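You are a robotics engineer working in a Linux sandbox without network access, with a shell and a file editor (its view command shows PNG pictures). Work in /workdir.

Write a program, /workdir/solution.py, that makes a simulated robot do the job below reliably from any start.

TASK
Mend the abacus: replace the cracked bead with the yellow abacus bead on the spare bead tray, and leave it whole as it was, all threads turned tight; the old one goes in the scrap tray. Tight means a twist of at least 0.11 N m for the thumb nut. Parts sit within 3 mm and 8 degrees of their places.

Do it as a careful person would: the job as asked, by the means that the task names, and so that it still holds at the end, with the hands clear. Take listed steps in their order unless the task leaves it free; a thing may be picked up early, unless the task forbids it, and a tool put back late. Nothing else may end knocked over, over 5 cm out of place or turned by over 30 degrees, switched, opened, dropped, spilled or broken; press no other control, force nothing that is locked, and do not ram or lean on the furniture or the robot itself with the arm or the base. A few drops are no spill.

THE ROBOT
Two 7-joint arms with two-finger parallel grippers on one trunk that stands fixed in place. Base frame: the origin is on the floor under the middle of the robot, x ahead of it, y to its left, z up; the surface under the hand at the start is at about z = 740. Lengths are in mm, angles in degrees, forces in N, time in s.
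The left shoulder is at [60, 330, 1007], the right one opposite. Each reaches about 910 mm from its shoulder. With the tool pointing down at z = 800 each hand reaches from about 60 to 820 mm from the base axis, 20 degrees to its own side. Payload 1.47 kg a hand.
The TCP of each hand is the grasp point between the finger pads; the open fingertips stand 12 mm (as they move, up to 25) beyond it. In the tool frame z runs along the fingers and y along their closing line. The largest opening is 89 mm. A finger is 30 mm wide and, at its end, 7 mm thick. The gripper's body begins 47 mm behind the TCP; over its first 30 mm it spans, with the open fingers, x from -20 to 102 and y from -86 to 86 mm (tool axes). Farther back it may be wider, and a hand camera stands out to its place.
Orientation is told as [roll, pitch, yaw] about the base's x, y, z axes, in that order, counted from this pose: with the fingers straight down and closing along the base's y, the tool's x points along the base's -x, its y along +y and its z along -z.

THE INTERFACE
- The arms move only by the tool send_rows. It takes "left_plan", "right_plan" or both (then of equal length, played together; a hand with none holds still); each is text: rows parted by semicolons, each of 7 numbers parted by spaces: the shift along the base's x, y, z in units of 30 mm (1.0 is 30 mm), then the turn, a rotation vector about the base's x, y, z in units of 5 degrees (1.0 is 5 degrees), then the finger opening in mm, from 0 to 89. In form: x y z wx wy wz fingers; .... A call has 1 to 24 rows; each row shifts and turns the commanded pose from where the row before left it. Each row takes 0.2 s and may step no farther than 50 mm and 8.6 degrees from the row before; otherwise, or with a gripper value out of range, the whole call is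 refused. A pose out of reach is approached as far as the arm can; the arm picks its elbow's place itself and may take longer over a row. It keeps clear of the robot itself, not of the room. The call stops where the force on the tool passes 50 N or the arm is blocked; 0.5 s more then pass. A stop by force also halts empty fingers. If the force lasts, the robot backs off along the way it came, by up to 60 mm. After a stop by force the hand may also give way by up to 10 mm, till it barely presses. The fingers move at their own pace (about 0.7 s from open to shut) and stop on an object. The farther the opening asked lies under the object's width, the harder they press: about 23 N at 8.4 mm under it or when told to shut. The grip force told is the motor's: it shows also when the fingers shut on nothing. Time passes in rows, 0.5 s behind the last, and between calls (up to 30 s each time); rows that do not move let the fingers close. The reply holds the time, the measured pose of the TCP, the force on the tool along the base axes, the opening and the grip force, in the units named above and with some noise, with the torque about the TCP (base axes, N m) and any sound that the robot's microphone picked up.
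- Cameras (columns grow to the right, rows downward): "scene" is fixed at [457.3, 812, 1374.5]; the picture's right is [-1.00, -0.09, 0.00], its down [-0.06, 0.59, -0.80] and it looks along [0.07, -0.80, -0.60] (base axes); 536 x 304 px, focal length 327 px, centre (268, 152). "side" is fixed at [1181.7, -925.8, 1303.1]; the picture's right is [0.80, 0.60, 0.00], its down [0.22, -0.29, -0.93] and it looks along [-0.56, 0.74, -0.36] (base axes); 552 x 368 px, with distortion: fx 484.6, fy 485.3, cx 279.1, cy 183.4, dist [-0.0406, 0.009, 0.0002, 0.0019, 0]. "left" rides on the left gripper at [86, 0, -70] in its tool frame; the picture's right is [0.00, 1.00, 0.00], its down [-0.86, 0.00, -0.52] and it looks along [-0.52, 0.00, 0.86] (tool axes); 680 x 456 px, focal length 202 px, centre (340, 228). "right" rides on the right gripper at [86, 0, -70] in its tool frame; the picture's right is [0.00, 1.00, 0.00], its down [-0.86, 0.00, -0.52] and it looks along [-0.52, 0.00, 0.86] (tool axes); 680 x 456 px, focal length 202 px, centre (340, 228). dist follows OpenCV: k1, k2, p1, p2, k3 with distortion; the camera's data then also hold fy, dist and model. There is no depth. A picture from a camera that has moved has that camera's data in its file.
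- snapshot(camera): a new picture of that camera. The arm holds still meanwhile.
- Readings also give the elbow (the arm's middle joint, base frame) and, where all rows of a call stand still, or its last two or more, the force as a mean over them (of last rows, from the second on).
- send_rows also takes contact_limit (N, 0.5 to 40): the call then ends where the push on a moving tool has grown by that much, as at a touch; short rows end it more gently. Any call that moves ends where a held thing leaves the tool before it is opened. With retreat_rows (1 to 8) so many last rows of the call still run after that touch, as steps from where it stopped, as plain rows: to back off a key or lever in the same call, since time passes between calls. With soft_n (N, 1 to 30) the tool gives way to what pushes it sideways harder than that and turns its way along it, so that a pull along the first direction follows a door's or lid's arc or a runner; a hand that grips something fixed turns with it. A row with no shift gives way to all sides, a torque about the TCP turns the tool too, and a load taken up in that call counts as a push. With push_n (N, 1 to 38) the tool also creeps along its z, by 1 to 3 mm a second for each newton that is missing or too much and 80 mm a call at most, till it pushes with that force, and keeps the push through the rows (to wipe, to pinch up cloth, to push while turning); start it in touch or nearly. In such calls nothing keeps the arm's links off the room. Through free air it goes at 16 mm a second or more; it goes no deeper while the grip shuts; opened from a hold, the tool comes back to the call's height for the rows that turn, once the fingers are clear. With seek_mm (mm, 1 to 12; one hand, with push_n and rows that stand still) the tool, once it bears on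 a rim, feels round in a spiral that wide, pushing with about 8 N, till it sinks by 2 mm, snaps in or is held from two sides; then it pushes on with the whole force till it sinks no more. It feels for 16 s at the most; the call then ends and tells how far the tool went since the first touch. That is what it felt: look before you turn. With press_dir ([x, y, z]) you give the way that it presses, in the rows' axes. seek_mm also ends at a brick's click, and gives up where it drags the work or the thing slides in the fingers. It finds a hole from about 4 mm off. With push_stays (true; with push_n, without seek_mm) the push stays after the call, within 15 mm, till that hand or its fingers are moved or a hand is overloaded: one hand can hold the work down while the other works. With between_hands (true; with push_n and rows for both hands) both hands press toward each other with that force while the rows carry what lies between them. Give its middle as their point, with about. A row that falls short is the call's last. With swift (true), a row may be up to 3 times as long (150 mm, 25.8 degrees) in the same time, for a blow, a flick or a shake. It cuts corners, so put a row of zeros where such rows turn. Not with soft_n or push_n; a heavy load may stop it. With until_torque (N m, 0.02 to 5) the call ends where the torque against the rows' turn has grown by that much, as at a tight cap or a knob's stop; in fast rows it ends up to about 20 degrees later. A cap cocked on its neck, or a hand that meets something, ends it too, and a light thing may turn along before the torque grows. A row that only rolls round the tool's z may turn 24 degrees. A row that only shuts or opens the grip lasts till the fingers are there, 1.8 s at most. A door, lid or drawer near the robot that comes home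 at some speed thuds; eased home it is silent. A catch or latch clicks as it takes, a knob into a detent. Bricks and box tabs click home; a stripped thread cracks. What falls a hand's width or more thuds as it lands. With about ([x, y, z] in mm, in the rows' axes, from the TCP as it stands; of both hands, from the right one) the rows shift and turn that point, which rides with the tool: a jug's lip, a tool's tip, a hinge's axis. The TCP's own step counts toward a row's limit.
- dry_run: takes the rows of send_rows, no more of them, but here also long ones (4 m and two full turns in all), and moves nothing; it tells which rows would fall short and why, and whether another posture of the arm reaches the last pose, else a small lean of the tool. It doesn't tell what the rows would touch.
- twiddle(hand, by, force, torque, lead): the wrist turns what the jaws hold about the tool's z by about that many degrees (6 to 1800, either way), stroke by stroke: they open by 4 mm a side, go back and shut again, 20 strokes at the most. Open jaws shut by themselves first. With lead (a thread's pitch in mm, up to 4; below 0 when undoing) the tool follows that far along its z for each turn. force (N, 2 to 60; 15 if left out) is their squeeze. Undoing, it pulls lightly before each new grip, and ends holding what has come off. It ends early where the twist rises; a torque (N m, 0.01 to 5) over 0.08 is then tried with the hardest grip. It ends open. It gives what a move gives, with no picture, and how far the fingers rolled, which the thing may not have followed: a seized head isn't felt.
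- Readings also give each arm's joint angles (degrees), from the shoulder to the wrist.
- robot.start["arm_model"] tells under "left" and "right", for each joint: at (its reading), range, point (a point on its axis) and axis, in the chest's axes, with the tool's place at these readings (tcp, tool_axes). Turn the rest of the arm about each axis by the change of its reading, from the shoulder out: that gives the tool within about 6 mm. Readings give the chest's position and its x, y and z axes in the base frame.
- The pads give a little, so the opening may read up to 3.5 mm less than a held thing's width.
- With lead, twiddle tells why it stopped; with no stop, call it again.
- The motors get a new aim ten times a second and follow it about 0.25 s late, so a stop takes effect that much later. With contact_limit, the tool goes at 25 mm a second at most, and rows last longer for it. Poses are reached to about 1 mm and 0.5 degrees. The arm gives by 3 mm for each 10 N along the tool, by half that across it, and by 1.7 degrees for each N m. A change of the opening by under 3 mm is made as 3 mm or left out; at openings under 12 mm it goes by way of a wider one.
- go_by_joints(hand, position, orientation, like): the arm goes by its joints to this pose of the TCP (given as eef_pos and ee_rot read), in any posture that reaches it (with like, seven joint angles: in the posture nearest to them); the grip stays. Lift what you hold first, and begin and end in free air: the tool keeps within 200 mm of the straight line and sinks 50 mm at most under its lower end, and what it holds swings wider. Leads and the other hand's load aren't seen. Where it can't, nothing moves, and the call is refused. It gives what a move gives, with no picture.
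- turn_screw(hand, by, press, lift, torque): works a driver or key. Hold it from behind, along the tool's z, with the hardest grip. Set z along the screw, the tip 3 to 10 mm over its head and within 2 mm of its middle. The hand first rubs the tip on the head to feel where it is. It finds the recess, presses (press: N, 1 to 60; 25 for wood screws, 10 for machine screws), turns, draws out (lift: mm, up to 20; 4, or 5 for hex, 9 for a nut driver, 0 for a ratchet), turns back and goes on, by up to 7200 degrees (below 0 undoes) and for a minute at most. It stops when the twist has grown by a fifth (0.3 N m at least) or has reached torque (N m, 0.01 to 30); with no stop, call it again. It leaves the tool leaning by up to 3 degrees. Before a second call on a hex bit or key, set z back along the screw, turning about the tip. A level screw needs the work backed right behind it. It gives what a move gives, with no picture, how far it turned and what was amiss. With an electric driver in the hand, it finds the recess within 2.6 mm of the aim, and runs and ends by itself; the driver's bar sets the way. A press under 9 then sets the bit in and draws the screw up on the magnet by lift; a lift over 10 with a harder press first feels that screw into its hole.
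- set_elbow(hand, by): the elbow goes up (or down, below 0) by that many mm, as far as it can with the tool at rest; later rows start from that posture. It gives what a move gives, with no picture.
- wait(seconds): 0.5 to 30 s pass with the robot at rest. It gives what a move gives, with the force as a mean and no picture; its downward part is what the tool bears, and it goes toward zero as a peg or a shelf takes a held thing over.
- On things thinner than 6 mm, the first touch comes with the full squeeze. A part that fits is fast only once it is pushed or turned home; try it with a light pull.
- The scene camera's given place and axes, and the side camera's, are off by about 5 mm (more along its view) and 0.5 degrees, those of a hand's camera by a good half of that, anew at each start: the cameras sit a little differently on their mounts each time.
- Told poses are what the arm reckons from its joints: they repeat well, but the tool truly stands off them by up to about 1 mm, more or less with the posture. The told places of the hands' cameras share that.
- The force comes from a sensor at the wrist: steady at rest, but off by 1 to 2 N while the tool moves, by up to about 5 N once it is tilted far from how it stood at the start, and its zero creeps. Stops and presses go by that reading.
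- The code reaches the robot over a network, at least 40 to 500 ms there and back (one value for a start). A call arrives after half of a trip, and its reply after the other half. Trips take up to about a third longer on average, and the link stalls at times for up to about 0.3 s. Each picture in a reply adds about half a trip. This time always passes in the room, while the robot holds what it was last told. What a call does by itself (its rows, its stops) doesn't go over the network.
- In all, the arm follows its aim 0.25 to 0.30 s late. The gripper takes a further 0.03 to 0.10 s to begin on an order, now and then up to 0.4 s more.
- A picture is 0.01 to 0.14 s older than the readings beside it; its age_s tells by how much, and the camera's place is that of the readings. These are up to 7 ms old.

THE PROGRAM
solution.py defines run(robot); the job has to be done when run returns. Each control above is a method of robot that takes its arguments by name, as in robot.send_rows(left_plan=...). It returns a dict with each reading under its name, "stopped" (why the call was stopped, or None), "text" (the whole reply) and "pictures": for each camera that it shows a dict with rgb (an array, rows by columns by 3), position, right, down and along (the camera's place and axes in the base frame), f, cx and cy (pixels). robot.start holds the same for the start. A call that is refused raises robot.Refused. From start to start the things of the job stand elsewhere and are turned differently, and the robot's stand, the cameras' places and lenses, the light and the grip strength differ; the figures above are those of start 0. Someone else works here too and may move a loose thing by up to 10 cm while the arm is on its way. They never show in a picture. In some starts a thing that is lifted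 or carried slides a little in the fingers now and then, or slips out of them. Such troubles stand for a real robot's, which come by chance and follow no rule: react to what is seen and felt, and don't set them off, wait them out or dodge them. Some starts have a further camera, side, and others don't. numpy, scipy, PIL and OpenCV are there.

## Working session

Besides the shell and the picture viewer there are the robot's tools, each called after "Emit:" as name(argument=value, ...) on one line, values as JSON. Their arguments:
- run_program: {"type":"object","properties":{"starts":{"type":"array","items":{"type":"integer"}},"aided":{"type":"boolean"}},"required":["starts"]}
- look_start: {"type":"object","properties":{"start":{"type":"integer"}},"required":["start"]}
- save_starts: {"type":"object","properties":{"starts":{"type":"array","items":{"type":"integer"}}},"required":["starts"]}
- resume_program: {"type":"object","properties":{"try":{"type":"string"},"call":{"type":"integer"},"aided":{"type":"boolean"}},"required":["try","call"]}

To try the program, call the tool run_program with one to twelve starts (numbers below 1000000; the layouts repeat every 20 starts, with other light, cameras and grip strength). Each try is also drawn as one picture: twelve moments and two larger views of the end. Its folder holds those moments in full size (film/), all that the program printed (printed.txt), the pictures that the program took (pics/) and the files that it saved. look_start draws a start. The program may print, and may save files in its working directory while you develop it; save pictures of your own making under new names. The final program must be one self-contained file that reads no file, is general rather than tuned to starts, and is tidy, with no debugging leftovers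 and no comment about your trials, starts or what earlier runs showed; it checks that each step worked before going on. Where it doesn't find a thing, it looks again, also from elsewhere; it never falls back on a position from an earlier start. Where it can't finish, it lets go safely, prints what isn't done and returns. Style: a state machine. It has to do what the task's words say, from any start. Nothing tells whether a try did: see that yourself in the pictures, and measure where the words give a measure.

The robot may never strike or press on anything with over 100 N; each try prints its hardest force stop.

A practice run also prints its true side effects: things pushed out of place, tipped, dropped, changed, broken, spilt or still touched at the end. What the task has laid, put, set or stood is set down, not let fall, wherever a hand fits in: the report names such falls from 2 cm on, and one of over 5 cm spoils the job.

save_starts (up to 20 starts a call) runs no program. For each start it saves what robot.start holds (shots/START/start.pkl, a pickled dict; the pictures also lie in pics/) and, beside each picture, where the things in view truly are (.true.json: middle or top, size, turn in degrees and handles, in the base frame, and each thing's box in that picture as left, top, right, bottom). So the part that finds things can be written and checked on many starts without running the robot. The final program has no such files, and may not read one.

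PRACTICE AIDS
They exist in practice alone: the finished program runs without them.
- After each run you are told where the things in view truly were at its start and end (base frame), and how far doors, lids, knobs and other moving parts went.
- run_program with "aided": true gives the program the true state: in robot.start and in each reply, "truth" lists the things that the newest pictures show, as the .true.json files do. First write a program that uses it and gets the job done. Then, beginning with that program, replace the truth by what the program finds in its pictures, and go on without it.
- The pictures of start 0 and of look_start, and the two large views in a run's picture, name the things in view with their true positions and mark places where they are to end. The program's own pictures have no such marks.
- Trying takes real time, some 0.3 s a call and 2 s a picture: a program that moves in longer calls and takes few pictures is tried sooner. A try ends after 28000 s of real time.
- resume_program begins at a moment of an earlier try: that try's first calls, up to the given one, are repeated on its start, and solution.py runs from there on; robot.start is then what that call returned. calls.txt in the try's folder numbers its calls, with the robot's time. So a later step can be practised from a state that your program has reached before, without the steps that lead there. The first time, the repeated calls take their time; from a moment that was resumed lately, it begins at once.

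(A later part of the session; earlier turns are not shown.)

```bash
cd /workdir; ls; wc -l src/*; cat src/e_arm.py
```

```text
calls.py
dev.py
e1.py
e2.py
e3.py
e4.py
e5.py
e6.py
e7.py
ed.py
held.py
lib0.py
m1.py
mk.sh
mont.py
ortho.py
pics
runs
shots
shots.py
solution.py
src
start0
summ.py
t1.py
t10.py
t11.py
t12.py
t13.py
t14.py
t15.py
t16.py
t17.py
t18.py
t2.py
t3.py
t4.py
t5.py
t6.py
t7.py
t8.py
t9.py
v
x0.py
x1.py
x2.py
  184 src/a_geom.py
  273 src/b_view.py
  189 src/c_find.py
  105 src/d_parts.py
  226 src/e_arm.py
  145 src/f_bench.py
   74 src/g_plan.py
  605 src/h_job.py
   62 src/z_dev.py
 1863 total


# ---------------------------------------------------------------- the arms

class Setback(Exception):
    """A step went wrong; it may be tried again."""


class Slipped(Setback):
    """The held part has left the fingers."""


SHOULDERS = {'left': np.array([60.0, 330.0, 1007.0]), 'right': np.array([60.0, -330.0, 1007.0])}
TRAVEL = TABLE + 245
REACH_MARGIN = 12.0
WRIST_RANGE = 150.0


def tool_axes(heading, tilt=0.0):
    """The hand's camera sits on the side of the heading; tilt leans the fingertips that way."""
    return turn([0, 0, heading]) @ turn([0, -tilt, 0]) @ np.diag([1.0, -1.0, -1.0])


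def spare_reach(side, point, heading=0.0, tilt=0.0):
    """How much farther the arm could stretch with its TCP there."""
    axis = tool_axes(heading, tilt)[:, 2]
    wrist = np.asarray(point) - 247 * axis - SHOULDERS[side]
    along = wrist @ axis
    across = np.linalg.norm(wrist - along[..., None] * axis, axis=-1)
    return 649 - np.hypot(along, across - 76)


class Link:
    """The robot and its newest readings."""

    def __init__(self, robot):
        self.robot, self.readings = robot, dict(robot.start)

    def call(self, control, **arguments):
        try:
            reply = getattr(self.robot, control)(**arguments)
        except self.robot.Refused as refusal:
            raise Setback(f'{control} was refused: {refusal}')
        self.readings.update(reply)
        return reply


class Arm:
    """One arm.  Rows are relative, so it keeps track of the pose that the robot was last told: its aim."""

    def __init__(self, link, side):
        self.link, self.side, self.outward = link, side, np.sign(SHOULDERS[side][1])
        self.grip, self.load_width = 89.0, None
        self.mount, self.calibrated, self.rounds = np.zeros(6), False, 0
        self.aim = self.pose

    def read(self, name):
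        return np.array(self.link.readings[f'{self.side}_{name}'], float)

    @property
    def pose(self):
        axes = Rotation.from_euler('xyz', self.read('ee_rot'), degrees=True).as_matrix()
        return Pose(self.read('eef_pos'), axes @ np.diag([-1.0, 1.0, -1.0]))

    @property
    def gap(self):
        return float(self.read('finger_gap'))

    @property
    def heading(self):
        """Not wrapped: it tells how far the wrist is wound."""
        wound = self.facing(self.aim.p) + self.read('joint angles')[6] * self.outward
        return wound + wrap(bearing(self.aim.R[:, 1]) + 90 - wound)

    @property
    def tilt(self):
        return np.degrees(np.arcsin(self.aim.R[2, 0]))

    def facing(self, point):
        return bearing(np.asarray(point) - SHOULDERS[self.side])

    def unwound(self, heading, point):
        """That heading, as the wrist best takes it at that point."""
        return self.facing(point) + wrap(heading - self.facing(point))

    def reaches(self, point, heading=0.0, tilt=0.0):
        return spare_reach(self.side, point, heading, tilt) > REACH_MARGIN

    def within_reach(self, point, heading, tilt=0.0):
        """That point, or the nearest one towards the shoulder that the arm reaches."""
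        point = np.array(point, float)
        for _ in range(4):
            point -= max(REACH_MARGIN - spare_reach(self.side, point, heading, tilt), 0) * towards(self.facing(point))
        return point

    def send(self, rows, **options):
        """Send rows of shift, turn and opening; tells why they were stopped, or None."""
        plan = ';'.join(' '.join(f'{value:.5f}' for value in (*(shift / 30), *(rotvec / 5), grip))
                        for shift, rotvec, grip in rows)
        stopped = self.link.call('send_rows', **{f'{self.side}_plan': plan}, **options)['stopped']
        if self.load_width and self.gap < self.load_width - 5:
            self.aim, self.load_width = self.pose, None
            raise Slipped('the part slipped out of the fingers')
        return stopped

    def drive(self, point=None, heading=None, tilt=None, step=35.0, **options):
        """Send a move that is straight as far as the arm's reach allows; tells why it was stopped, or None."""
        start, angles = self.aim, np.array([self.heading, self.tilt])
        shift = np.zeros(3) if point is None else np.asarray(point, float) - start.p
        swing = np.array([0 if heading is None else heading - angles[0], 0 if tilt is None else tilt - angles[1]])
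        count = int(np.ceil(max(1, np.linalg.norm(shift) / step, np.linalg.norm(swing) / 8)))
        poses = [start]
        for share in np.arange(1, count + 1) / count:
            place, lean = start.p + share * shift, angles + share * swing
            poses.append(Pose(self.within_reach(place, *lean) if share < 1 and place[2] > TRAVEL - 20 else place,
                              tool_axes(*lean) if swing.any() else start.R))
        rows = [(b.p - a.p, Rotation.from_matrix(b.R @ a.R.T).as_rotvec(degrees=True), self.grip)
                for a, b in zip(poses, poses[1:])]
        for first in range(0, count, 24):
            stopped = self.send(rows[first:first + 24], **options)
            if stopped:
                self.aim = self.pose
                if "row's line" in stopped and shift.any() and not swing.any():
                    self.aim = start.shifted(shift * ((self.pose.p - start.p) @ shift) / (shift @ shift))
                return stopped
        self.aim = poses[-1]
        return None

    def move(self, point=None, heading=None, tilt=None, step=35.0):
        """A move through free air, which has to arrive."""
        stopped = self.drive(point, heading, tilt, step)
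        miss = self.pose.p - self.aim.p
        twist = Rotation.from_matrix(self.pose.R @ self.aim.R.T).as_rotvec(degrees=True)
        if stopped or np.linalg.norm(miss) > 6 or np.linalg.norm(twist) > 3:
            self.aim = self.pose
            raise Setback(f'the {self.side} arm did not get there: {stopped or "out of reach"}')
        self.aim = Pose(self.aim.p + 0.3 * miss, turn(0.3 * twist) @ self.aim.R)

    def feel(self, point, limit=3.0, step=4.5):
        """A slow move that ends at a touch; tells whether it touched."""
        touched = self.drive(point, step=step, contact_limit=limit) is not None
        if not touched and np.linalg.norm(self.pose.p - self.aim.p) > 6:
            self.aim = self.pose
            raise Setback(f'the {self.side} arm fell short')
        return touched

    def slide(self, point, step=4.5, most=4.0):
        """A slow move that goes on past a light rub; tells whether it arrived."""
        return any(not self.feel(point, limit, step) for limit in np.linspace(3.0, most, 3))

    def roll(self, angle, rise=0.0, step=23.9, **options):
        """Turn the hand about the vertical, anticlockwise as seen from above; tells whether it was stopped."""
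        count = int(np.ceil(abs(angle) / step))
        rows = [(rise / count * UP, angle / count * UP, self.grip)] * count
        if abs(rise) > 1:
            rows = [(rise * UP, 0 * UP, self.grip)] + [(0 * UP, *row[1:]) for row in rows]
        stopped = self.send(rows, **options)
        self.aim = Pose(self.aim.p + rise * UP, turn(angle * UP) @ self.aim.R)
        if stopped or options:
            self.aim = self.pose
        return stopped is not None

    def fingers(self, opening):
        self.load_width = None
        if opening != self.grip:
            self.grip = float(opening)
            self.send([(np.zeros(3), np.zeros(3), self.grip)])

    def grasp(self, width):
        self.fingers(0)
        if abs(self.gap - width) > 3:
            raise Setback(f'the fingers shut to {self.gap:.0f} mm instead of {width:.0f}')
        self.load_width = width

    def rise(self, height=TRAVEL):
        if self.aim.p[2] < height - 3:
            self.move(self.within_reach(at_height(self.aim.p, height), self.heading, self.tilt))

    def travel(self, point, heading, tilt=0.0):
        """Go to a point by way of a height that clears the abacus."""
        if apart(point, self.aim.p) > 12 or abs(heading - self.heading) > 6 or abs(tilt - self.tilt) > 4:
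            self.rise()
            joints = np.abs(self.read('joint angles'))
            if joints[2] > 70 and joints[6] < 100:
                self.square_up(point)
            self.move(self.within_reach(at_height(point, max(TRAVEL, point[2])), heading, tilt), heading, tilt)
        if np.linalg.norm(self.aim.p - point) > 1 or abs(heading - self.heading) + abs(tilt - self.tilt) > 0.5:
            self.move(point, heading, tilt)

    def square_up(self, point):
        """Take the posture with the elbow above the line from the shoulder to the hand, if there is a way to it."""
        self.rise(1070)
        facing = self.facing(point)
        point = self.within_reach(at_height(point, 1070), facing) - 30 * towards(facing)
        for ahead in (0, -30, -60):
            with suppress(Setback):
                self.link.call('go_by_joints', hand=self.side, position=(point + ahead * towards(facing)).tolist(),
                               orientation=[0, 0, wrap(facing + 180)], like=[-facing * self.outward, 20, 0, 90, 0, 70, 0])
                self.aim = self.pose
                return

    def rest(self):
        """Get out of the other arm's way."""
        point = np.array([390, 500 * self.outward, 1070])
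        self.rise(1070)
        self.move(point, np.clip(self.heading, self.facing(point) - 140, self.facing(point) + 140), 0.0)

    def look(self):
        picture = self.link.call('snapshot', camera=self.side)['pictures'][self.side]
        return View(picture, self.mount, self.pose, self.gap)

    def look_from(self, point, heading, tilt):
        self.travel(self.within_reach(point, heading, tilt), heading, tilt)
        return self.look()

    def look_over(self, point, heading, tilt):
        """A look at a place on the table from above, with the fingers not in the way."""
        return self.look_from(at_height(point, TRAVEL) - (20 + 3 * tilt) * towards(heading), heading, tilt)

    def look_around(self):
        """Views that together show all of the table within this arm's reach, each round from other places."""
        ahead, aside = [(0, 0), (90, -70), (-20, 90)][self.rounds % 3]
        self.rounds += 1
        for x, y in ((450, -170), (410, 120), (430, 380), (410, 600)):
            point = np.array([x + ahead, (y + aside) * self.outward, 1060.0])
            yield self.look_from(point, 0.7 * self.facing(point), 25)
```

```bash
cd /workdir; cat src/h_job.py
```

```text
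# ---------------------------------------------------------------- the job

class State(Enum):
    (PLAN, FIND_ABACUS, SURVEY, FETCH_CLOSER, UNSCREW, TAKE_OFF, PARK, PERCH, SCRAP, LOCATE, PICK_UP, PUT_ON,
     SCREW_DOWN, PUT_BACK, CHECK, RECOVER, GIVE_UP, DONE) = range(18)


STROKE = 2 * WRIST_RANGE
TIGHT_TWIST = 0.18
LEAST_BITE = 6.5
LEAD_IN_PUSH = 7.5
ATTEMPTS = 7


class Job:
    """The state machine.  Each state is the method of its name and returns the next; a Setback leads to RECOVER."""

    def __init__(self, robot):
        self.link = Link(robot)
        self.arms = [Arm(self.link, side) for side in SHOULDERS]
        self.bench = Bench()
        self.start_views = [View(picture) for picture in robot.start['pictures'].values()]
        self.arm = self.part = None
        self.abacus_lost = True
        self.undone = 0.0          # how far the nut is turned back from its seat
        self.tight = True
        self.fetched = np.zeros(3)
        self.visits = Counter()
        self.attempt = 0           # how often the present state has been entered for the present part

    def run(self):
        state = State.PLAN
        while state is not State.DONE:
            self.visits[state, self.part] += 1
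            self.attempt = self.visits[state, self.part]
            if state is not State.PLAN and self.attempt > ATTEMPTS * (3 if state is State.RECOVER else 1):
                state = State.GIVE_UP
            try:
                state = getattr(self, state.name.lower())()
            except Setback as setback:
                self.note(state, setback)
                state = State.RECOVER

    def note(self, state, setback):
        print(f'{state.name.lower()}: {setback}')
        if isinstance(setback, Slipped) and self.bench.held:
            self.lose(self.bench.held)

    # ------------------------------------------------------------ states

    def plan(self):
        """Choose the next step from where the parts are."""
        bench = self.bench
        self.part = bench.held
        if self.abacus_lost:
            return State.FIND_ABACUS
        if self.part and bench.cracked.place is not Place.ABACUS and self.delivers(self.arm, self.part):
            return State.SCRAP if self.part is bench.cracked else State.PUT_ON
        if self.part:
            fresh = self.part in bench.reds and self.visits[State.PERCH, self.part] < 2
            return State.PERCH if fresh else State.PARK
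        if bench.scrap_tray is None or bench.spare.pose is None:
            return State.SURVEY
        if bench.at(Place.UNKNOWN):
            self.part = bench.at(Place.UNKNOWN)[0]
            return State.LOCATE
        if bench.cracked.place is Place.ABACUS:
            self.part = bench.at(Place.ABACUS)[0]
            if self.part is not bench.nut:
                return State.TAKE_OFF
            return State.UNSCREW if any(map(self.serves_all, self.arms)) else State.FETCH_CLOSER
        for self.part in [bench.cracked, bench.spare] + bench.upper_parts[::-1]:
            if self.part.place is Place.TABLE:
                return State.PICK_UP
        if not self.tight:
            return State.SCREW_DOWN
        return State.PUT_BACK if self.fetched.any() else State.CHECK

    def find_abacus(self):
        """Go and look closely wherever the abacus may be; a held bar would hide it from straight above."""
        self.take_over(self.arm or self.arms[0])
        arm = self.arm
        for rough in self.abacus_guesses():
            if self.start_views:
                arm.square_up(rough.p)
                self.start_views = None
            facing = arm.facing(rough.p)
            aside = 110 * arm.outward * towards(facing + 90) * isinstance(self.bench.held, Bar)
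            if self.bench.measure_abacus(arm.look_from(at_height(rough.p + aside, 1040), facing, 15), rough):
                self.abacus_lost = False
                return State.PLAN
        raise Setback('the abacus is not to be seen')

    def survey(self):
        """Chart the table, and find the scrap tray and the spare bead."""
        for arm in self.arms:
            if self.use(arm):
                self.look_around()
            if self.bench.scrap_tray is not None and self.bench.spare.pose is not None:
                return State.PLAN
        raise Setback(f'the {"scrap tray" if self.bench.scrap_tray is None else "spare bead"} is not to be seen')

    def fetch_closer(self):
        """Bring an abacus that stands too far off within reach."""
        ends = np.array([part.tcp(self.bench.seat(part, CLEAR_OF_RODS), 0) for part in self.bench.upper_parts])

        def cost_of(shifts):
            stretch = np.max([spare_reach(arm.side, ends + shifts[:, None]).min(axis=1) for arm in self.arms], axis=0)
            return np.where(stretch > REACH_MARGIN + 8, np.linalg.norm(shifts, axis=1), np.inf)

        shift = free_shift(self.bench, cost_of)
        if shift is None:
            raise Setback('there is no room for the abacus within reach')
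        self.carry_abacus(shift)
        return State.PLAN

    def put_back(self):
        shift = free_shift(self.bench, lambda shifts: np.linalg.norm(shifts + self.fetched, axis=1))
        if shift is not None and np.linalg.norm(shift) > 5:
            self.carry_abacus(-self.fetched if np.linalg.norm(shift + self.fetched) < 8 else shift)
        self.fetched = np.zeros(3)
        return State.PLAN

    def unscrew(self):
        nut = self.bench.nut
        self.use(self.choose(self.serves_all))
        arm = self.arm
        self.keep_spots()
        self.grip_on_abacus(nut, arm.facing(self.bench.abacus.p) - WRIST_RANGE)
        self.tight = False
        for _ in range(14):
            if arm.roll(STROKE, rise=STROKE / 360):
                raise Setback('the hand was stopped while undoing the nut')
            self.wind_nut(STROKE)
            if self.undone > 1400:
                resting = arm.aim.p
                if not arm.feel(resting + 8 * UP, 2.5, 1.5):
                    self.lift_off(nut, Pose.upright(self.bench.seat(nut), arm.heading - 90), resting)
                    return State.PLAN
                arm.drive(resting)
            self.regrip_nut(-STROKE)
        raise Setback('the nut does not come off')

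    def take_off(self):
        bench, part = self.bench, self.part
        fitting = self.serves_all if part in bench.upper_parts else lambda arm: self.delivers(arm, part)
        self.use(self.choose(lambda arm: self.serves(arm, part), fitting))
        self.grip_on_abacus(part, seat_heading(bench, self.arm, part))
        part.turn = min(part.turns, key=lambda angle: abs(wrap(self.arm.heading - bench.abacus.yaw - angle)))
        self.lift_off(part, Pose.upright(bench.seat(part), self.arm.heading - 90), self.arm.pose.p)
        self.check_bite(part, bench.seat(part), Place.ABACUS)
        return State.PLAN

    def park(self):
        """Set the held part down on free table: to keep it, or to pass it to the other arm."""
        bench, part, arm = self.bench, self.part, self.arm
        passing = bench.cracked.place is not Place.ABACUS and not self.delivers(arm, part)
        arms = [arm] + [other for other in self.arms if passing and other is not arm and self.attempt <= ATTEMPTS]
        for _ in range(4):
            if part.spot is None or not arm.reaches(part.tcp(part.spot.p, part.spot.yaw + 90) + 60 * UP,
                                                    part.spot.yaw + 90, part.tilt):
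                part.spot = free_spot(bench, arms, part, bench.room(part))
            heading = arm.unwound(part.spot.yaw + 90, part.spot.p)
            self.watch(arm.look_over(part.spot.p, heading, part.tilt))
            foot, part.spot = part.spot.p, None
            if spot_clearance(part, bench.room(part), foot[None], heading)[0] > 4:
                self.set_down(part, foot, heading)
                return State.PLAN
        raise Setback(f'no free place for the {part.name} holds good')

    def perch(self):
        """Set the held red bead on the parked rail, if that can be done."""
        bench, part, arm, rail = self.bench, self.part, self.arm, self.bench.rail
        foot = lambda: rail.pose([0, rail.stations[bench.reds.index(part)], BAR_HEIGHT])
        heading = arm.unwound(rail.pose.yaw + 90, foot())
        if abs(heading - arm.facing(foot())) < 120 and arm.reaches(part.tcp(foot(), heading) + 60 * UP):
            view = self.watch(arm.look_over(foot(), heading, 0))
            if bench.measure_lying(rail, [view], 6):
                self.set_down(part, foot(), heading)
        return State.PLAN

    def scrap(self):
        bench, part = self.bench, self.part
        self.find_scrap_tray()
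        heading = self.scrap_heading(self.arm)
        if heading is None:
            return State.PLAN
        self.set_down(part, bench.scrap_tray + TRAY_FLOOR * UP, heading)
        self.check_scrap()
        return State.PLAN

    def locate(self):
        """Look for a part that is not where it was: on its seat, round the last place known, then everywhere."""
        bench, part = self.bench, self.part
        vacant = part is not bench.cracked or bench.spare.place is not Place.ABACUS
        if vacant and apart(part.pose.p, bench.seat(part)) < 120 and self.seated(part):
            part.place = Place.ABACUS
            return State.PLAN
        self.arm.fingers(89)
        for view in self.views_of(part.pose.p):
            if bench.sight(part, view, view.camera.p, 1.2 * (view.camera.p[2] - TABLE)):
                return State.PLAN
        raise Setback(f'the {part.name} is not to be seen')

    def pick_up(self):
        """Take a part from the table, with the fingers as far down as they go."""
        bench, part = self.bench, self.part

        def heading_of(arm, least=0):
            room = bench.room(part, tray=part.pose.p if part is bench.spare else None)
            return table_heading(arm, part, part.pose, room, least)

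        self.use(self.choose(lambda arm: heading_of(arm) is not None,
                             lambda arm: self.attempt < 3 or heading_of(arm, 5) is not None,
                             lambda arm: self.delivers(arm, part)))
        arm = self.arm
        arm.fingers(part.opening)
        overview = arm.look_over(part.pose.p, heading_of(arm), part.tilt)
        if not bench.sight(part, overview, part.pose.p, 125):
            part.place = Place.UNKNOWN
            raise Setback(f'the {part.name} is no longer there')
        bench.chart(overview)
        heading, yaw = heading_of(arm), part.pose.yaw
        if heading is None:
            raise Setback(f'the {part.name} lies out of reach')
        grip = lambda up: (part.tcp(part.pose.p, heading) + up * UP, heading + wrap(part.pose.yaw - yaw), part.tilt)
        arm.travel(*grip(60))
        self.look_at_lying(part, [overview, arm.look()], 8)
        arm.move(*grip(42))
        if arm.slide(grip(9)[0]):
            arm.feel(grip(-6)[0], step=2.0)
        if arm.pose.p[2] > part.level + part.shoulder + fingertip(part.width) - LEAST_BITE + part.tilt / 10:
            raise Setback(f'the fingers met something above the {part.name}')
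        arm.move(arm.aim.p + (fingertip(part.width) - fingertip(part.opening) + 0.8) * UP)
        self.look_at_lying(part, [arm.look()], 3)
        arm.grasp(part.width)
        self.hold(part, Pose.upright(part.pose.p, arm.heading - 90), arm.pose.p)
        arm.move(arm.aim.p + 35 * UP, step=12)
        self.check_bite(part, part.pose.p, Place.TABLE)
        return State.PLAN

    def put_on(self):
        """Thread the held part onto its rods and let go of it on its seat."""
        bench, part, arm = self.bench, self.part, self.arm
        is_nut = part is bench.nut
        heading = arm.facing(bench.abacus.p) + WRIST_RANGE if is_nut else seat_heading(bench, arm, part)
        yaw = bench.abacus.yaw
        over_seat = lambda height: tool_for(part, bench.seat(part, height), heading + wrap(bench.abacus.yaw - yaw))
        point, heading_now, tilt = over_seat(CLEAR_OF_RODS + 10)
        nearer_side = heading_now + np.copysign(90, wrap(heading_now - arm.facing(point)))
        aside = -60 * towards(heading_now) if part.tilt else 45 * towards(nearer_side)
        self.look_at_abacus(arm.look_from(point + aside, heading_now, tilt))
        arm.move(*over_seat(CLEAR_OF_RODS - 2))
        (bench.measure_held if isinstance(part, Bar) else self.look_at_abacus)(arm.look())
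        miss = self.trial_offset(heading)
        point, heading_now, tilt = over_seat(CLEAR_OF_RODS - 3)
        arm.move(point + miss, heading_now, tilt)
        self.lower_onto(part, over_seat(part.seat[2])[0] + miss)
        if is_nut:
            arm.roll(-STROKE, push_n=3)
            self.wind_nut(-STROKE)
        self.let_go(part, Place.ABACUS)
        self.lose(part, bench.seat(part))
        if not self.seated(part):
            raise Setback(f'the {part.name} is not on its seat')
        part.place = Place.ABACUS
        return State.PLAN

    def screw_down(self):
        nut = self.bench.nut
        self.use(self.choose(lambda arm: self.serves(arm, nut)))
        arm = self.arm
        self.grip_on_abacus(nut, arm.facing(self.bench.abacus.p) + WRIST_RANGE)
        for _ in range(14):
            heading = arm.heading
            stopped = arm.roll(-STROKE, step=23.9 if self.undone > 2.5 * STROKE else 12.5, push_n=3, until_torque=0.08)
            self.wind_nut(arm.heading - heading)
            if stopped and self.tighten():
                self.wind_nut(-self.undone)
                self.let_go(nut, Place.ABACUS)
                self.tight = self.seated(nut, within=1.6)
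                if not self.tight:
                    raise Setback('the nut binds above the rail')
                return State.PLAN
            self.regrip_nut(arm.facing(arm.aim.p) + WRIST_RANGE - arm.heading)
        raise Setback('the nut does not get tight')

    def check(self):
        """Look the finished work over, then clear the hands away."""
        self.part = self.bench.cracked
        self.check_scrap()
        self.arm.rest()
        print('The abacus is mended: the spare bead is on, the nut is tight and the cracked bead is in the scrap tray.')
        return State.DONE

    def recover(self):
        """Get the hand out of whatever it was doing."""
        arm = self.arm
        if not self.bench.held and arm.grip == 0:
            arm.fingers(self.part.seat_opening if self.part else 45)
        arm.aim = arm.pose
        top = TABLE + CLEAR_OF_RODS + 32
        if arm.aim.p[2] < top - 3 and not arm.slide(arm.within_reach(at_height(arm.aim.p, top), arm.heading, arm.tilt)):
            if self.bench.held and apart(arm.aim.p, self.bench.seat(self.bench.held)) < 25:
                self.let_go(self.bench.held, Place.ABACUS)
            raise Setback('the hand does not come free')
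        arm.rise()
        return State.PLAN

    def give_up(self):
        bench = self.bench
        for step in (self.recover, self.set_load_down, self.recover):
            try:
                step()
            except Setback as setback:
                self.note(State.GIVE_UP, setback)
        wanted = {part: Place.SCRAP_TRAY if part is bench.cracked else Place.ABACUS for part in bench.parts}
        left = [f'the {part.name} is not in its place' for part in bench.parts if part.place is not wanted[part]]
        print('Not done:', '; '.join(left + ['the nut is not tight'] * (not self.tight)) or 'the last check')
        return State.DONE

    # ------------------------------------------------------------ which arm

    def serves(self, arm, part):
        return seat_heading(self.bench, arm, part) is not None

    def serves_all(self, arm):
        return all(self.serves(arm, part) for part in self.bench.upper_parts)

    def scrap_heading(self, arm):
        bench = self.bench
        room = bench.room(bench.cracked, bench.scrap_tray)
        return table_heading(arm, bench.cracked, Pose(bench.scrap_tray), room, least=3)

    def delivers(self, arm, part):
        return self.scrap_heading(arm) is not None if part is self.bench.cracked else self.serves(arm, part)

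    def choose(self, *needs):
        """The arm that meets the needs, the first of which is a must; the one at work if both do."""
        arm = min(self.arms, key=lambda arm: [not need(arm) for need in needs] + [arm is not self.arm])
        if not needs[0](arm):
            raise Setback('neither arm reaches there')
        return arm

    def take_over(self, arm):
        """Make that arm the one at work, with the other out of its way."""
        if arm is not self.arm:
            next(other for other in self.arms if other is not arm).rest()
            self.arm = arm
            if self.bench.abacus is not None:
                arm.square_up(self.bench.abacus.p)

    def use(self, arm):
        """Put that arm to work; the first time, its camera is calibrated and it looks round.  Tells if it was ready."""
        self.take_over(arm)
        ready = arm.calibrated
        if not ready:
            self.calibrate_camera()
            self.look_around()
        return ready

    # ------------------------------------------------------------ looking

    def calibrate_camera(self):
        arm, bench = self.arm, self.bench
        place, facing = bench.abacus.p, arm.facing(bench.abacus.p)
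        views = [arm.look_from(at_height(place, 1040), facing, 15)]
        self.abacus_lost = not bench.measure_abacus(views[0], bench.abacus)
        if self.abacus_lost:
            raise Setback('the abacus has moved')
        views += [arm.look_from(at_height(place, z), facing + swing, tilt)
                  for swing, z, tilt in ((-125, 1000, 0), (-45, 985, 35), (45, 985, 0), (125, 1000, 0))]
        found = calibrate(views, bench.abacus_shape(), bench.abacus)
        if found is None:
            raise Setback('the views of the abacus do not agree')
        (arm.mount, bench.abacus), arm.calibrated = found, True
        for view in views:
            self.take_in(view)

    def look_around(self):
        self.arm.fingers(50)
        for view in self.arm.look_around():
            self.take_in(view)

    def take_in(self, view):
        bench = self.bench
        if bench.spare.pose is None:
            bench.sight(bench.spare, view, view.camera.p, 1.1 * (view.camera.p[2] - TABLE))
        bench.sight_scrap_tray(view)
        bench.chart(view)

    def abacus_guesses(self):
        """Where it last stood, then what searches of wide views suggest."""
        scene = lambda: View(self.link.call('snapshot', camera='scene')['pictures']['scene'])
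        if self.bench.abacus is not None:
            yield self.bench.abacus
        if self.start_views:
            yield from search_abacus(self.start_views)[:2]
        yield from search_abacus([scene(), self.arm.look()])[:2]
        for view in self.arm.look_around():
            yield from search_abacus([scene(), view])[:2]

    def views_of(self, point):
        """Views of a place from several sides, then of the whole table."""
        for swing in (0, -80, 80):
            yield self.arm.look_over(point, self.arm.facing(point) + swing, 20)
        for arm in [self.arm] if self.bench.held else sorted(self.arms, key=lambda arm: arm is not self.arm):
            self.use(arm)
            yield from arm.look_around()

    def watch(self, view):
        self.bench.measure_held(view)
        self.bench.chart(view)
        return view

    def look_at_abacus(self, view):
        self.bench.measure_held(view)
        self.abacus_lost = not self.bench.measure_abacus(view)
        if self.abacus_lost:
            raise Setback('the abacus has moved')
        return view

    def look_at_lying(self, part, views, reach):
        if not self.bench.measure_lying(part, views, reach):
            raise Setback(f'the {part.name} has moved')

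    def seated(self, part, within=3.0):
        """Whether the part is seen on its seat, from here or from another side."""
        arm, bench = self.arm, self.bench
        foot, heading, tilt = bench.seat(part), arm.heading, arm.tilt
        for swing, lean in ((heading - arm.facing(foot), tilt), (0, 30), (-50, 30), (50, 30)):
            heading = arm.facing(foot) + swing
            view = self.look_at_abacus(arm.look_from(at_height(foot, TRAVEL) - 2 * lean * towards(heading), heading, lean))
            height = bench.height_over_seat(part, view)
            if height is not None and height <= within:
                return True
        return False

    def find_scrap_tray(self):
        bench = self.bench
        for view in self.views_of(bench.scrap_tray):
            bench.measure_held(view)
            if bench.sight_scrap_tray(view):
                bench.chart(view)
                return view
        raise Setback('the scrap tray is not to be seen')

    def check_scrap(self):
        bench, part = self.bench, self.bench.cracked
        view = self.find_scrap_tray()
        if not bench.sight(part, view, bench.scrap_tray, 125):
            part.place = Place.UNKNOWN
            raise Setback('the cracked bead is not to be seen in the scrap tray')
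        if part.place is not Place.SCRAP_TRAY:
            raise Setback('the cracked bead lies beside the scrap tray')

    # ------------------------------------------------------------ handling

    def keep_spots(self):
        """Share the free table out among the parts before any comes off, the long ones first."""
        bench = self.bench
        for part in (bench.rail, bench.beam, bench.nut):
            if part.spot is None and part.place is Place.ABACUS:
                part.spot = free_spot(bench, [self.arm], part, bench.room(part))

    def grip_on_abacus(self, part, heading):
        arm, bench = self.arm, self.bench
        arm.fingers(part.seat_opening)
        yaw = bench.abacus.yaw
        grip = lambda height: (part.tcp(bench.seat(part, height), heading), heading + wrap(bench.abacus.yaw - yaw), part.tilt)
        above = max(CLEAR_OF_RODS, part.seat[2] + 25)
        self.look_at_abacus(arm.look_from(grip(above + 20)[0] - 2 * part.tilt * towards(heading), heading, part.tilt))
        near = min(above, part.seat[2] + 45)
        arm.move(arm.within_reach(*grip(above)), *grip(above)[1:])
        if near < above and arm.feel(grip(near)[0]):
            raise Setback(f'the hand met something above the {part.name}')
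        self.look_at_abacus(arm.look())
        arm.move(arm.within_reach(*grip(near - 2)), *grip(near)[1:])
        if not arm.slide(grip(None)[0]) and arm.pose.p[2] > grip(None)[0][2] + 2:
            raise Setback(f'the fingers met something above the {part.name}')
        self.look_at_abacus(arm.look())
        arm.grasp(part.width)

    def hold(self, part, pose, tcp):
        """Note the part as held; it stood at pose when the TCP was at that point."""
        part.in_hand, part.place = Pose(tcp, self.arm.pose.R).inverse() * pose, Place.HAND
        part.in_hand.p[1] = 0.0

    def lose(self, part, point=None):
        pose = self.arm.pose * part.in_hand
        part.pose, part.place = Pose.upright(at_height(pose.p if point is None else point, TABLE), pose.yaw), Place.UNKNOWN

    def lift_off(self, part, pose, tcp):
        self.hold(part, pose, tcp)
        if not self.arm.slide(at_height(self.arm.aim.p, tcp[2] + CLEAR_OF_RODS - part.seat[2])):
            raise Setback(f'the {part.name} sticks on its rods')

    def check_bite(self, part, foot, place):
        """Look at the part just lifted from there; if it has slid far down the fingers, put it back."""
        self.bench.measure_held(self.arm.look())
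        if part.bite < LEAST_BITE and self.attempt < 4:
            self.lower_onto(part, at_height(self.arm.aim.p, tool_for(part, foot, self.arm.heading)[0][2]))
            self.let_go(part, place)
            raise Setback(f'the {part.name} slid in the fingers')

    def let_go(self, part, place):
        arm = self.arm
        pose = arm.pose * part.in_hand
        part.pose, part.place = Pose.upright(pose.p, pose.yaw), place
        arm.fingers(part.seat_opening if place is Place.ABACUS else part.opening)
        arm.aim = Pose(arm.pose.p, arm.aim.R)
        if not arm.slide(arm.aim.p + 22 * UP):
            raise Setback(f'the fingers do not come free of the {part.name}')
        arm.rise(TABLE + CLEAR_OF_RODS + 30)

    def set_down(self, part, foot, heading):
        arm = self.arm
        point, heading, tilt = tool_for(part, foot, heading)
        arm.travel(point + 45 * UP, heading, tilt)
        if not arm.slide(at_height(point, max(point[2], TABLE + fingertip(part.width)) + 9)):
            raise Setback(f'something is in the way of the {part.name}')
        if not arm.feel(point - 14 * UP, step=2.5):
            raise Setback(f'the {part.name} did not touch down')
        self.let_go(part, Place.TABLE)
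        part.pose.p[2] = foot[2]

    def set_load_down(self):
        self.part = self.bench.held
        if self.part:
            self.park()

    def trial_offset(self, heading):
        """After a miss, the next try is made a little to one side."""
        along, across = [(0, -2), (0, 0), (0, 0), (2, 0), (-2, 0), (0, 2)][self.attempt % 6]
        return along * towards(heading) + across * towards(heading + 90)

    def lower_onto(self, part, seat):
        """Lower the held part till it rests with the TCP at about that point, slowly past the tips of the rods."""
        arm = self.arm
        entered = max(seat[2] + 4, seat[2] - part.seat[2] + RAIL_SEAT)
        for height, step in ((entered, 2.0), (seat[2] + 4, 4.5)):
            if height < arm.aim.p[2] - 1.5 and not arm.slide(at_height(seat, height), step, LEAD_IN_PUSH):
                break
        else:
            for limit in (3.0, LEAD_IN_PUSH):
                if arm.pose.p[2] > seat[2] + 1.5 and not arm.feel(seat - 8 * UP, limit, 1.5):
                    raise Setback(f'the {part.name} did not come to rest')
        if arm.pose.p[2] > seat[2] + (4.5 if part is self.bench.nut else 6):
            raise Setback(f'the {part.name} stopped {arm.pose.p[2] - seat[2]:.0f} mm short')

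    def wind_nut(self, angle):
        self.undone = max(self.undone + angle, 0.0)
        self.bench.nut.seat[2] = NUT_SEAT + min(self.undone / 360, THREAD_LENGTH)

    def regrip_nut(self, angle):
        """Open, turn the empty hand, and grip the nut again at its present height."""
        arm, nut = self.arm, self.bench.nut
        arm.fingers(nut.width + 11)
        if arm.roll(angle, rise=self.bench.seat(nut)[2] + nut.grip_height + 1 - arm.pose.p[2]):
            raise Setback('the open fingers met something at the nut')
        zero = arm.read('wrist_torque')[2]
        arm.grasp(nut.width)
        return zero

    def tighten(self):
        """Turn the seated nut on in small steps; tells whether the twist reached and held its mark."""
        arm = self.arm
        zero = self.regrip_nut(30 * round((arm.facing(arm.aim.p) + 30 - arm.heading) / 30) or 30)
        twist = lambda: arm.read('wrist_torque')[2] - zero
        for count in range(16):
            arm.roll(-2.0, push_n=5)
            if count == 3 and twist() < 0.05:
                break
            if twist() > TIGHT_TWIST:
                self.link.call('wait', seconds=0.5)
                if twist() > TIGHT_TWIST - 0.03:
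                    return True
        return False

    def carry_abacus(self, shift):
        """Lift the whole abacus a little by its nut and set it down shifted."""
        bench, handle = self.bench, LowBead('thumb nut', nut_shape(), 'black', 0, NUT_SEAT + 12)
        handle.width, handle.seat_opening = Nut.width, Nut.opening
        places = [bench.seat(handle, CLEAR_OF_RODS + 30) + offset for offset in (0, shift)]
        self.use(self.choose(lambda arm: all(arm.reaches(place, arm.facing(place), handle.tilt) for place in places)))
        arm = self.arm
        self.grip_on_abacus(handle, arm.facing(bench.abacus.p))
        start, before = arm.aim.p, bench.abacus
        try:
            arm.move(start + 10 * UP, step=3)
            if arm.feel(start + shift + 10 * UP, limit=4):
                raise Setback('the abacus met something')
            arm.feel(start + shift - 6 * UP, limit=5.5, step=1.5)
        finally:
            bench.abacus = before.shifted(at_height(arm.pose.p - start, 0))
            self.fetched = self.fetched + bench.abacus.p - before.p
        arm.fingers(handle.seat_opening)
        arm.slide(arm.aim.p + 25 * UP)
        self.look_at_abacus(arm.look())


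def run(robot):
    Job(robot).run()
```

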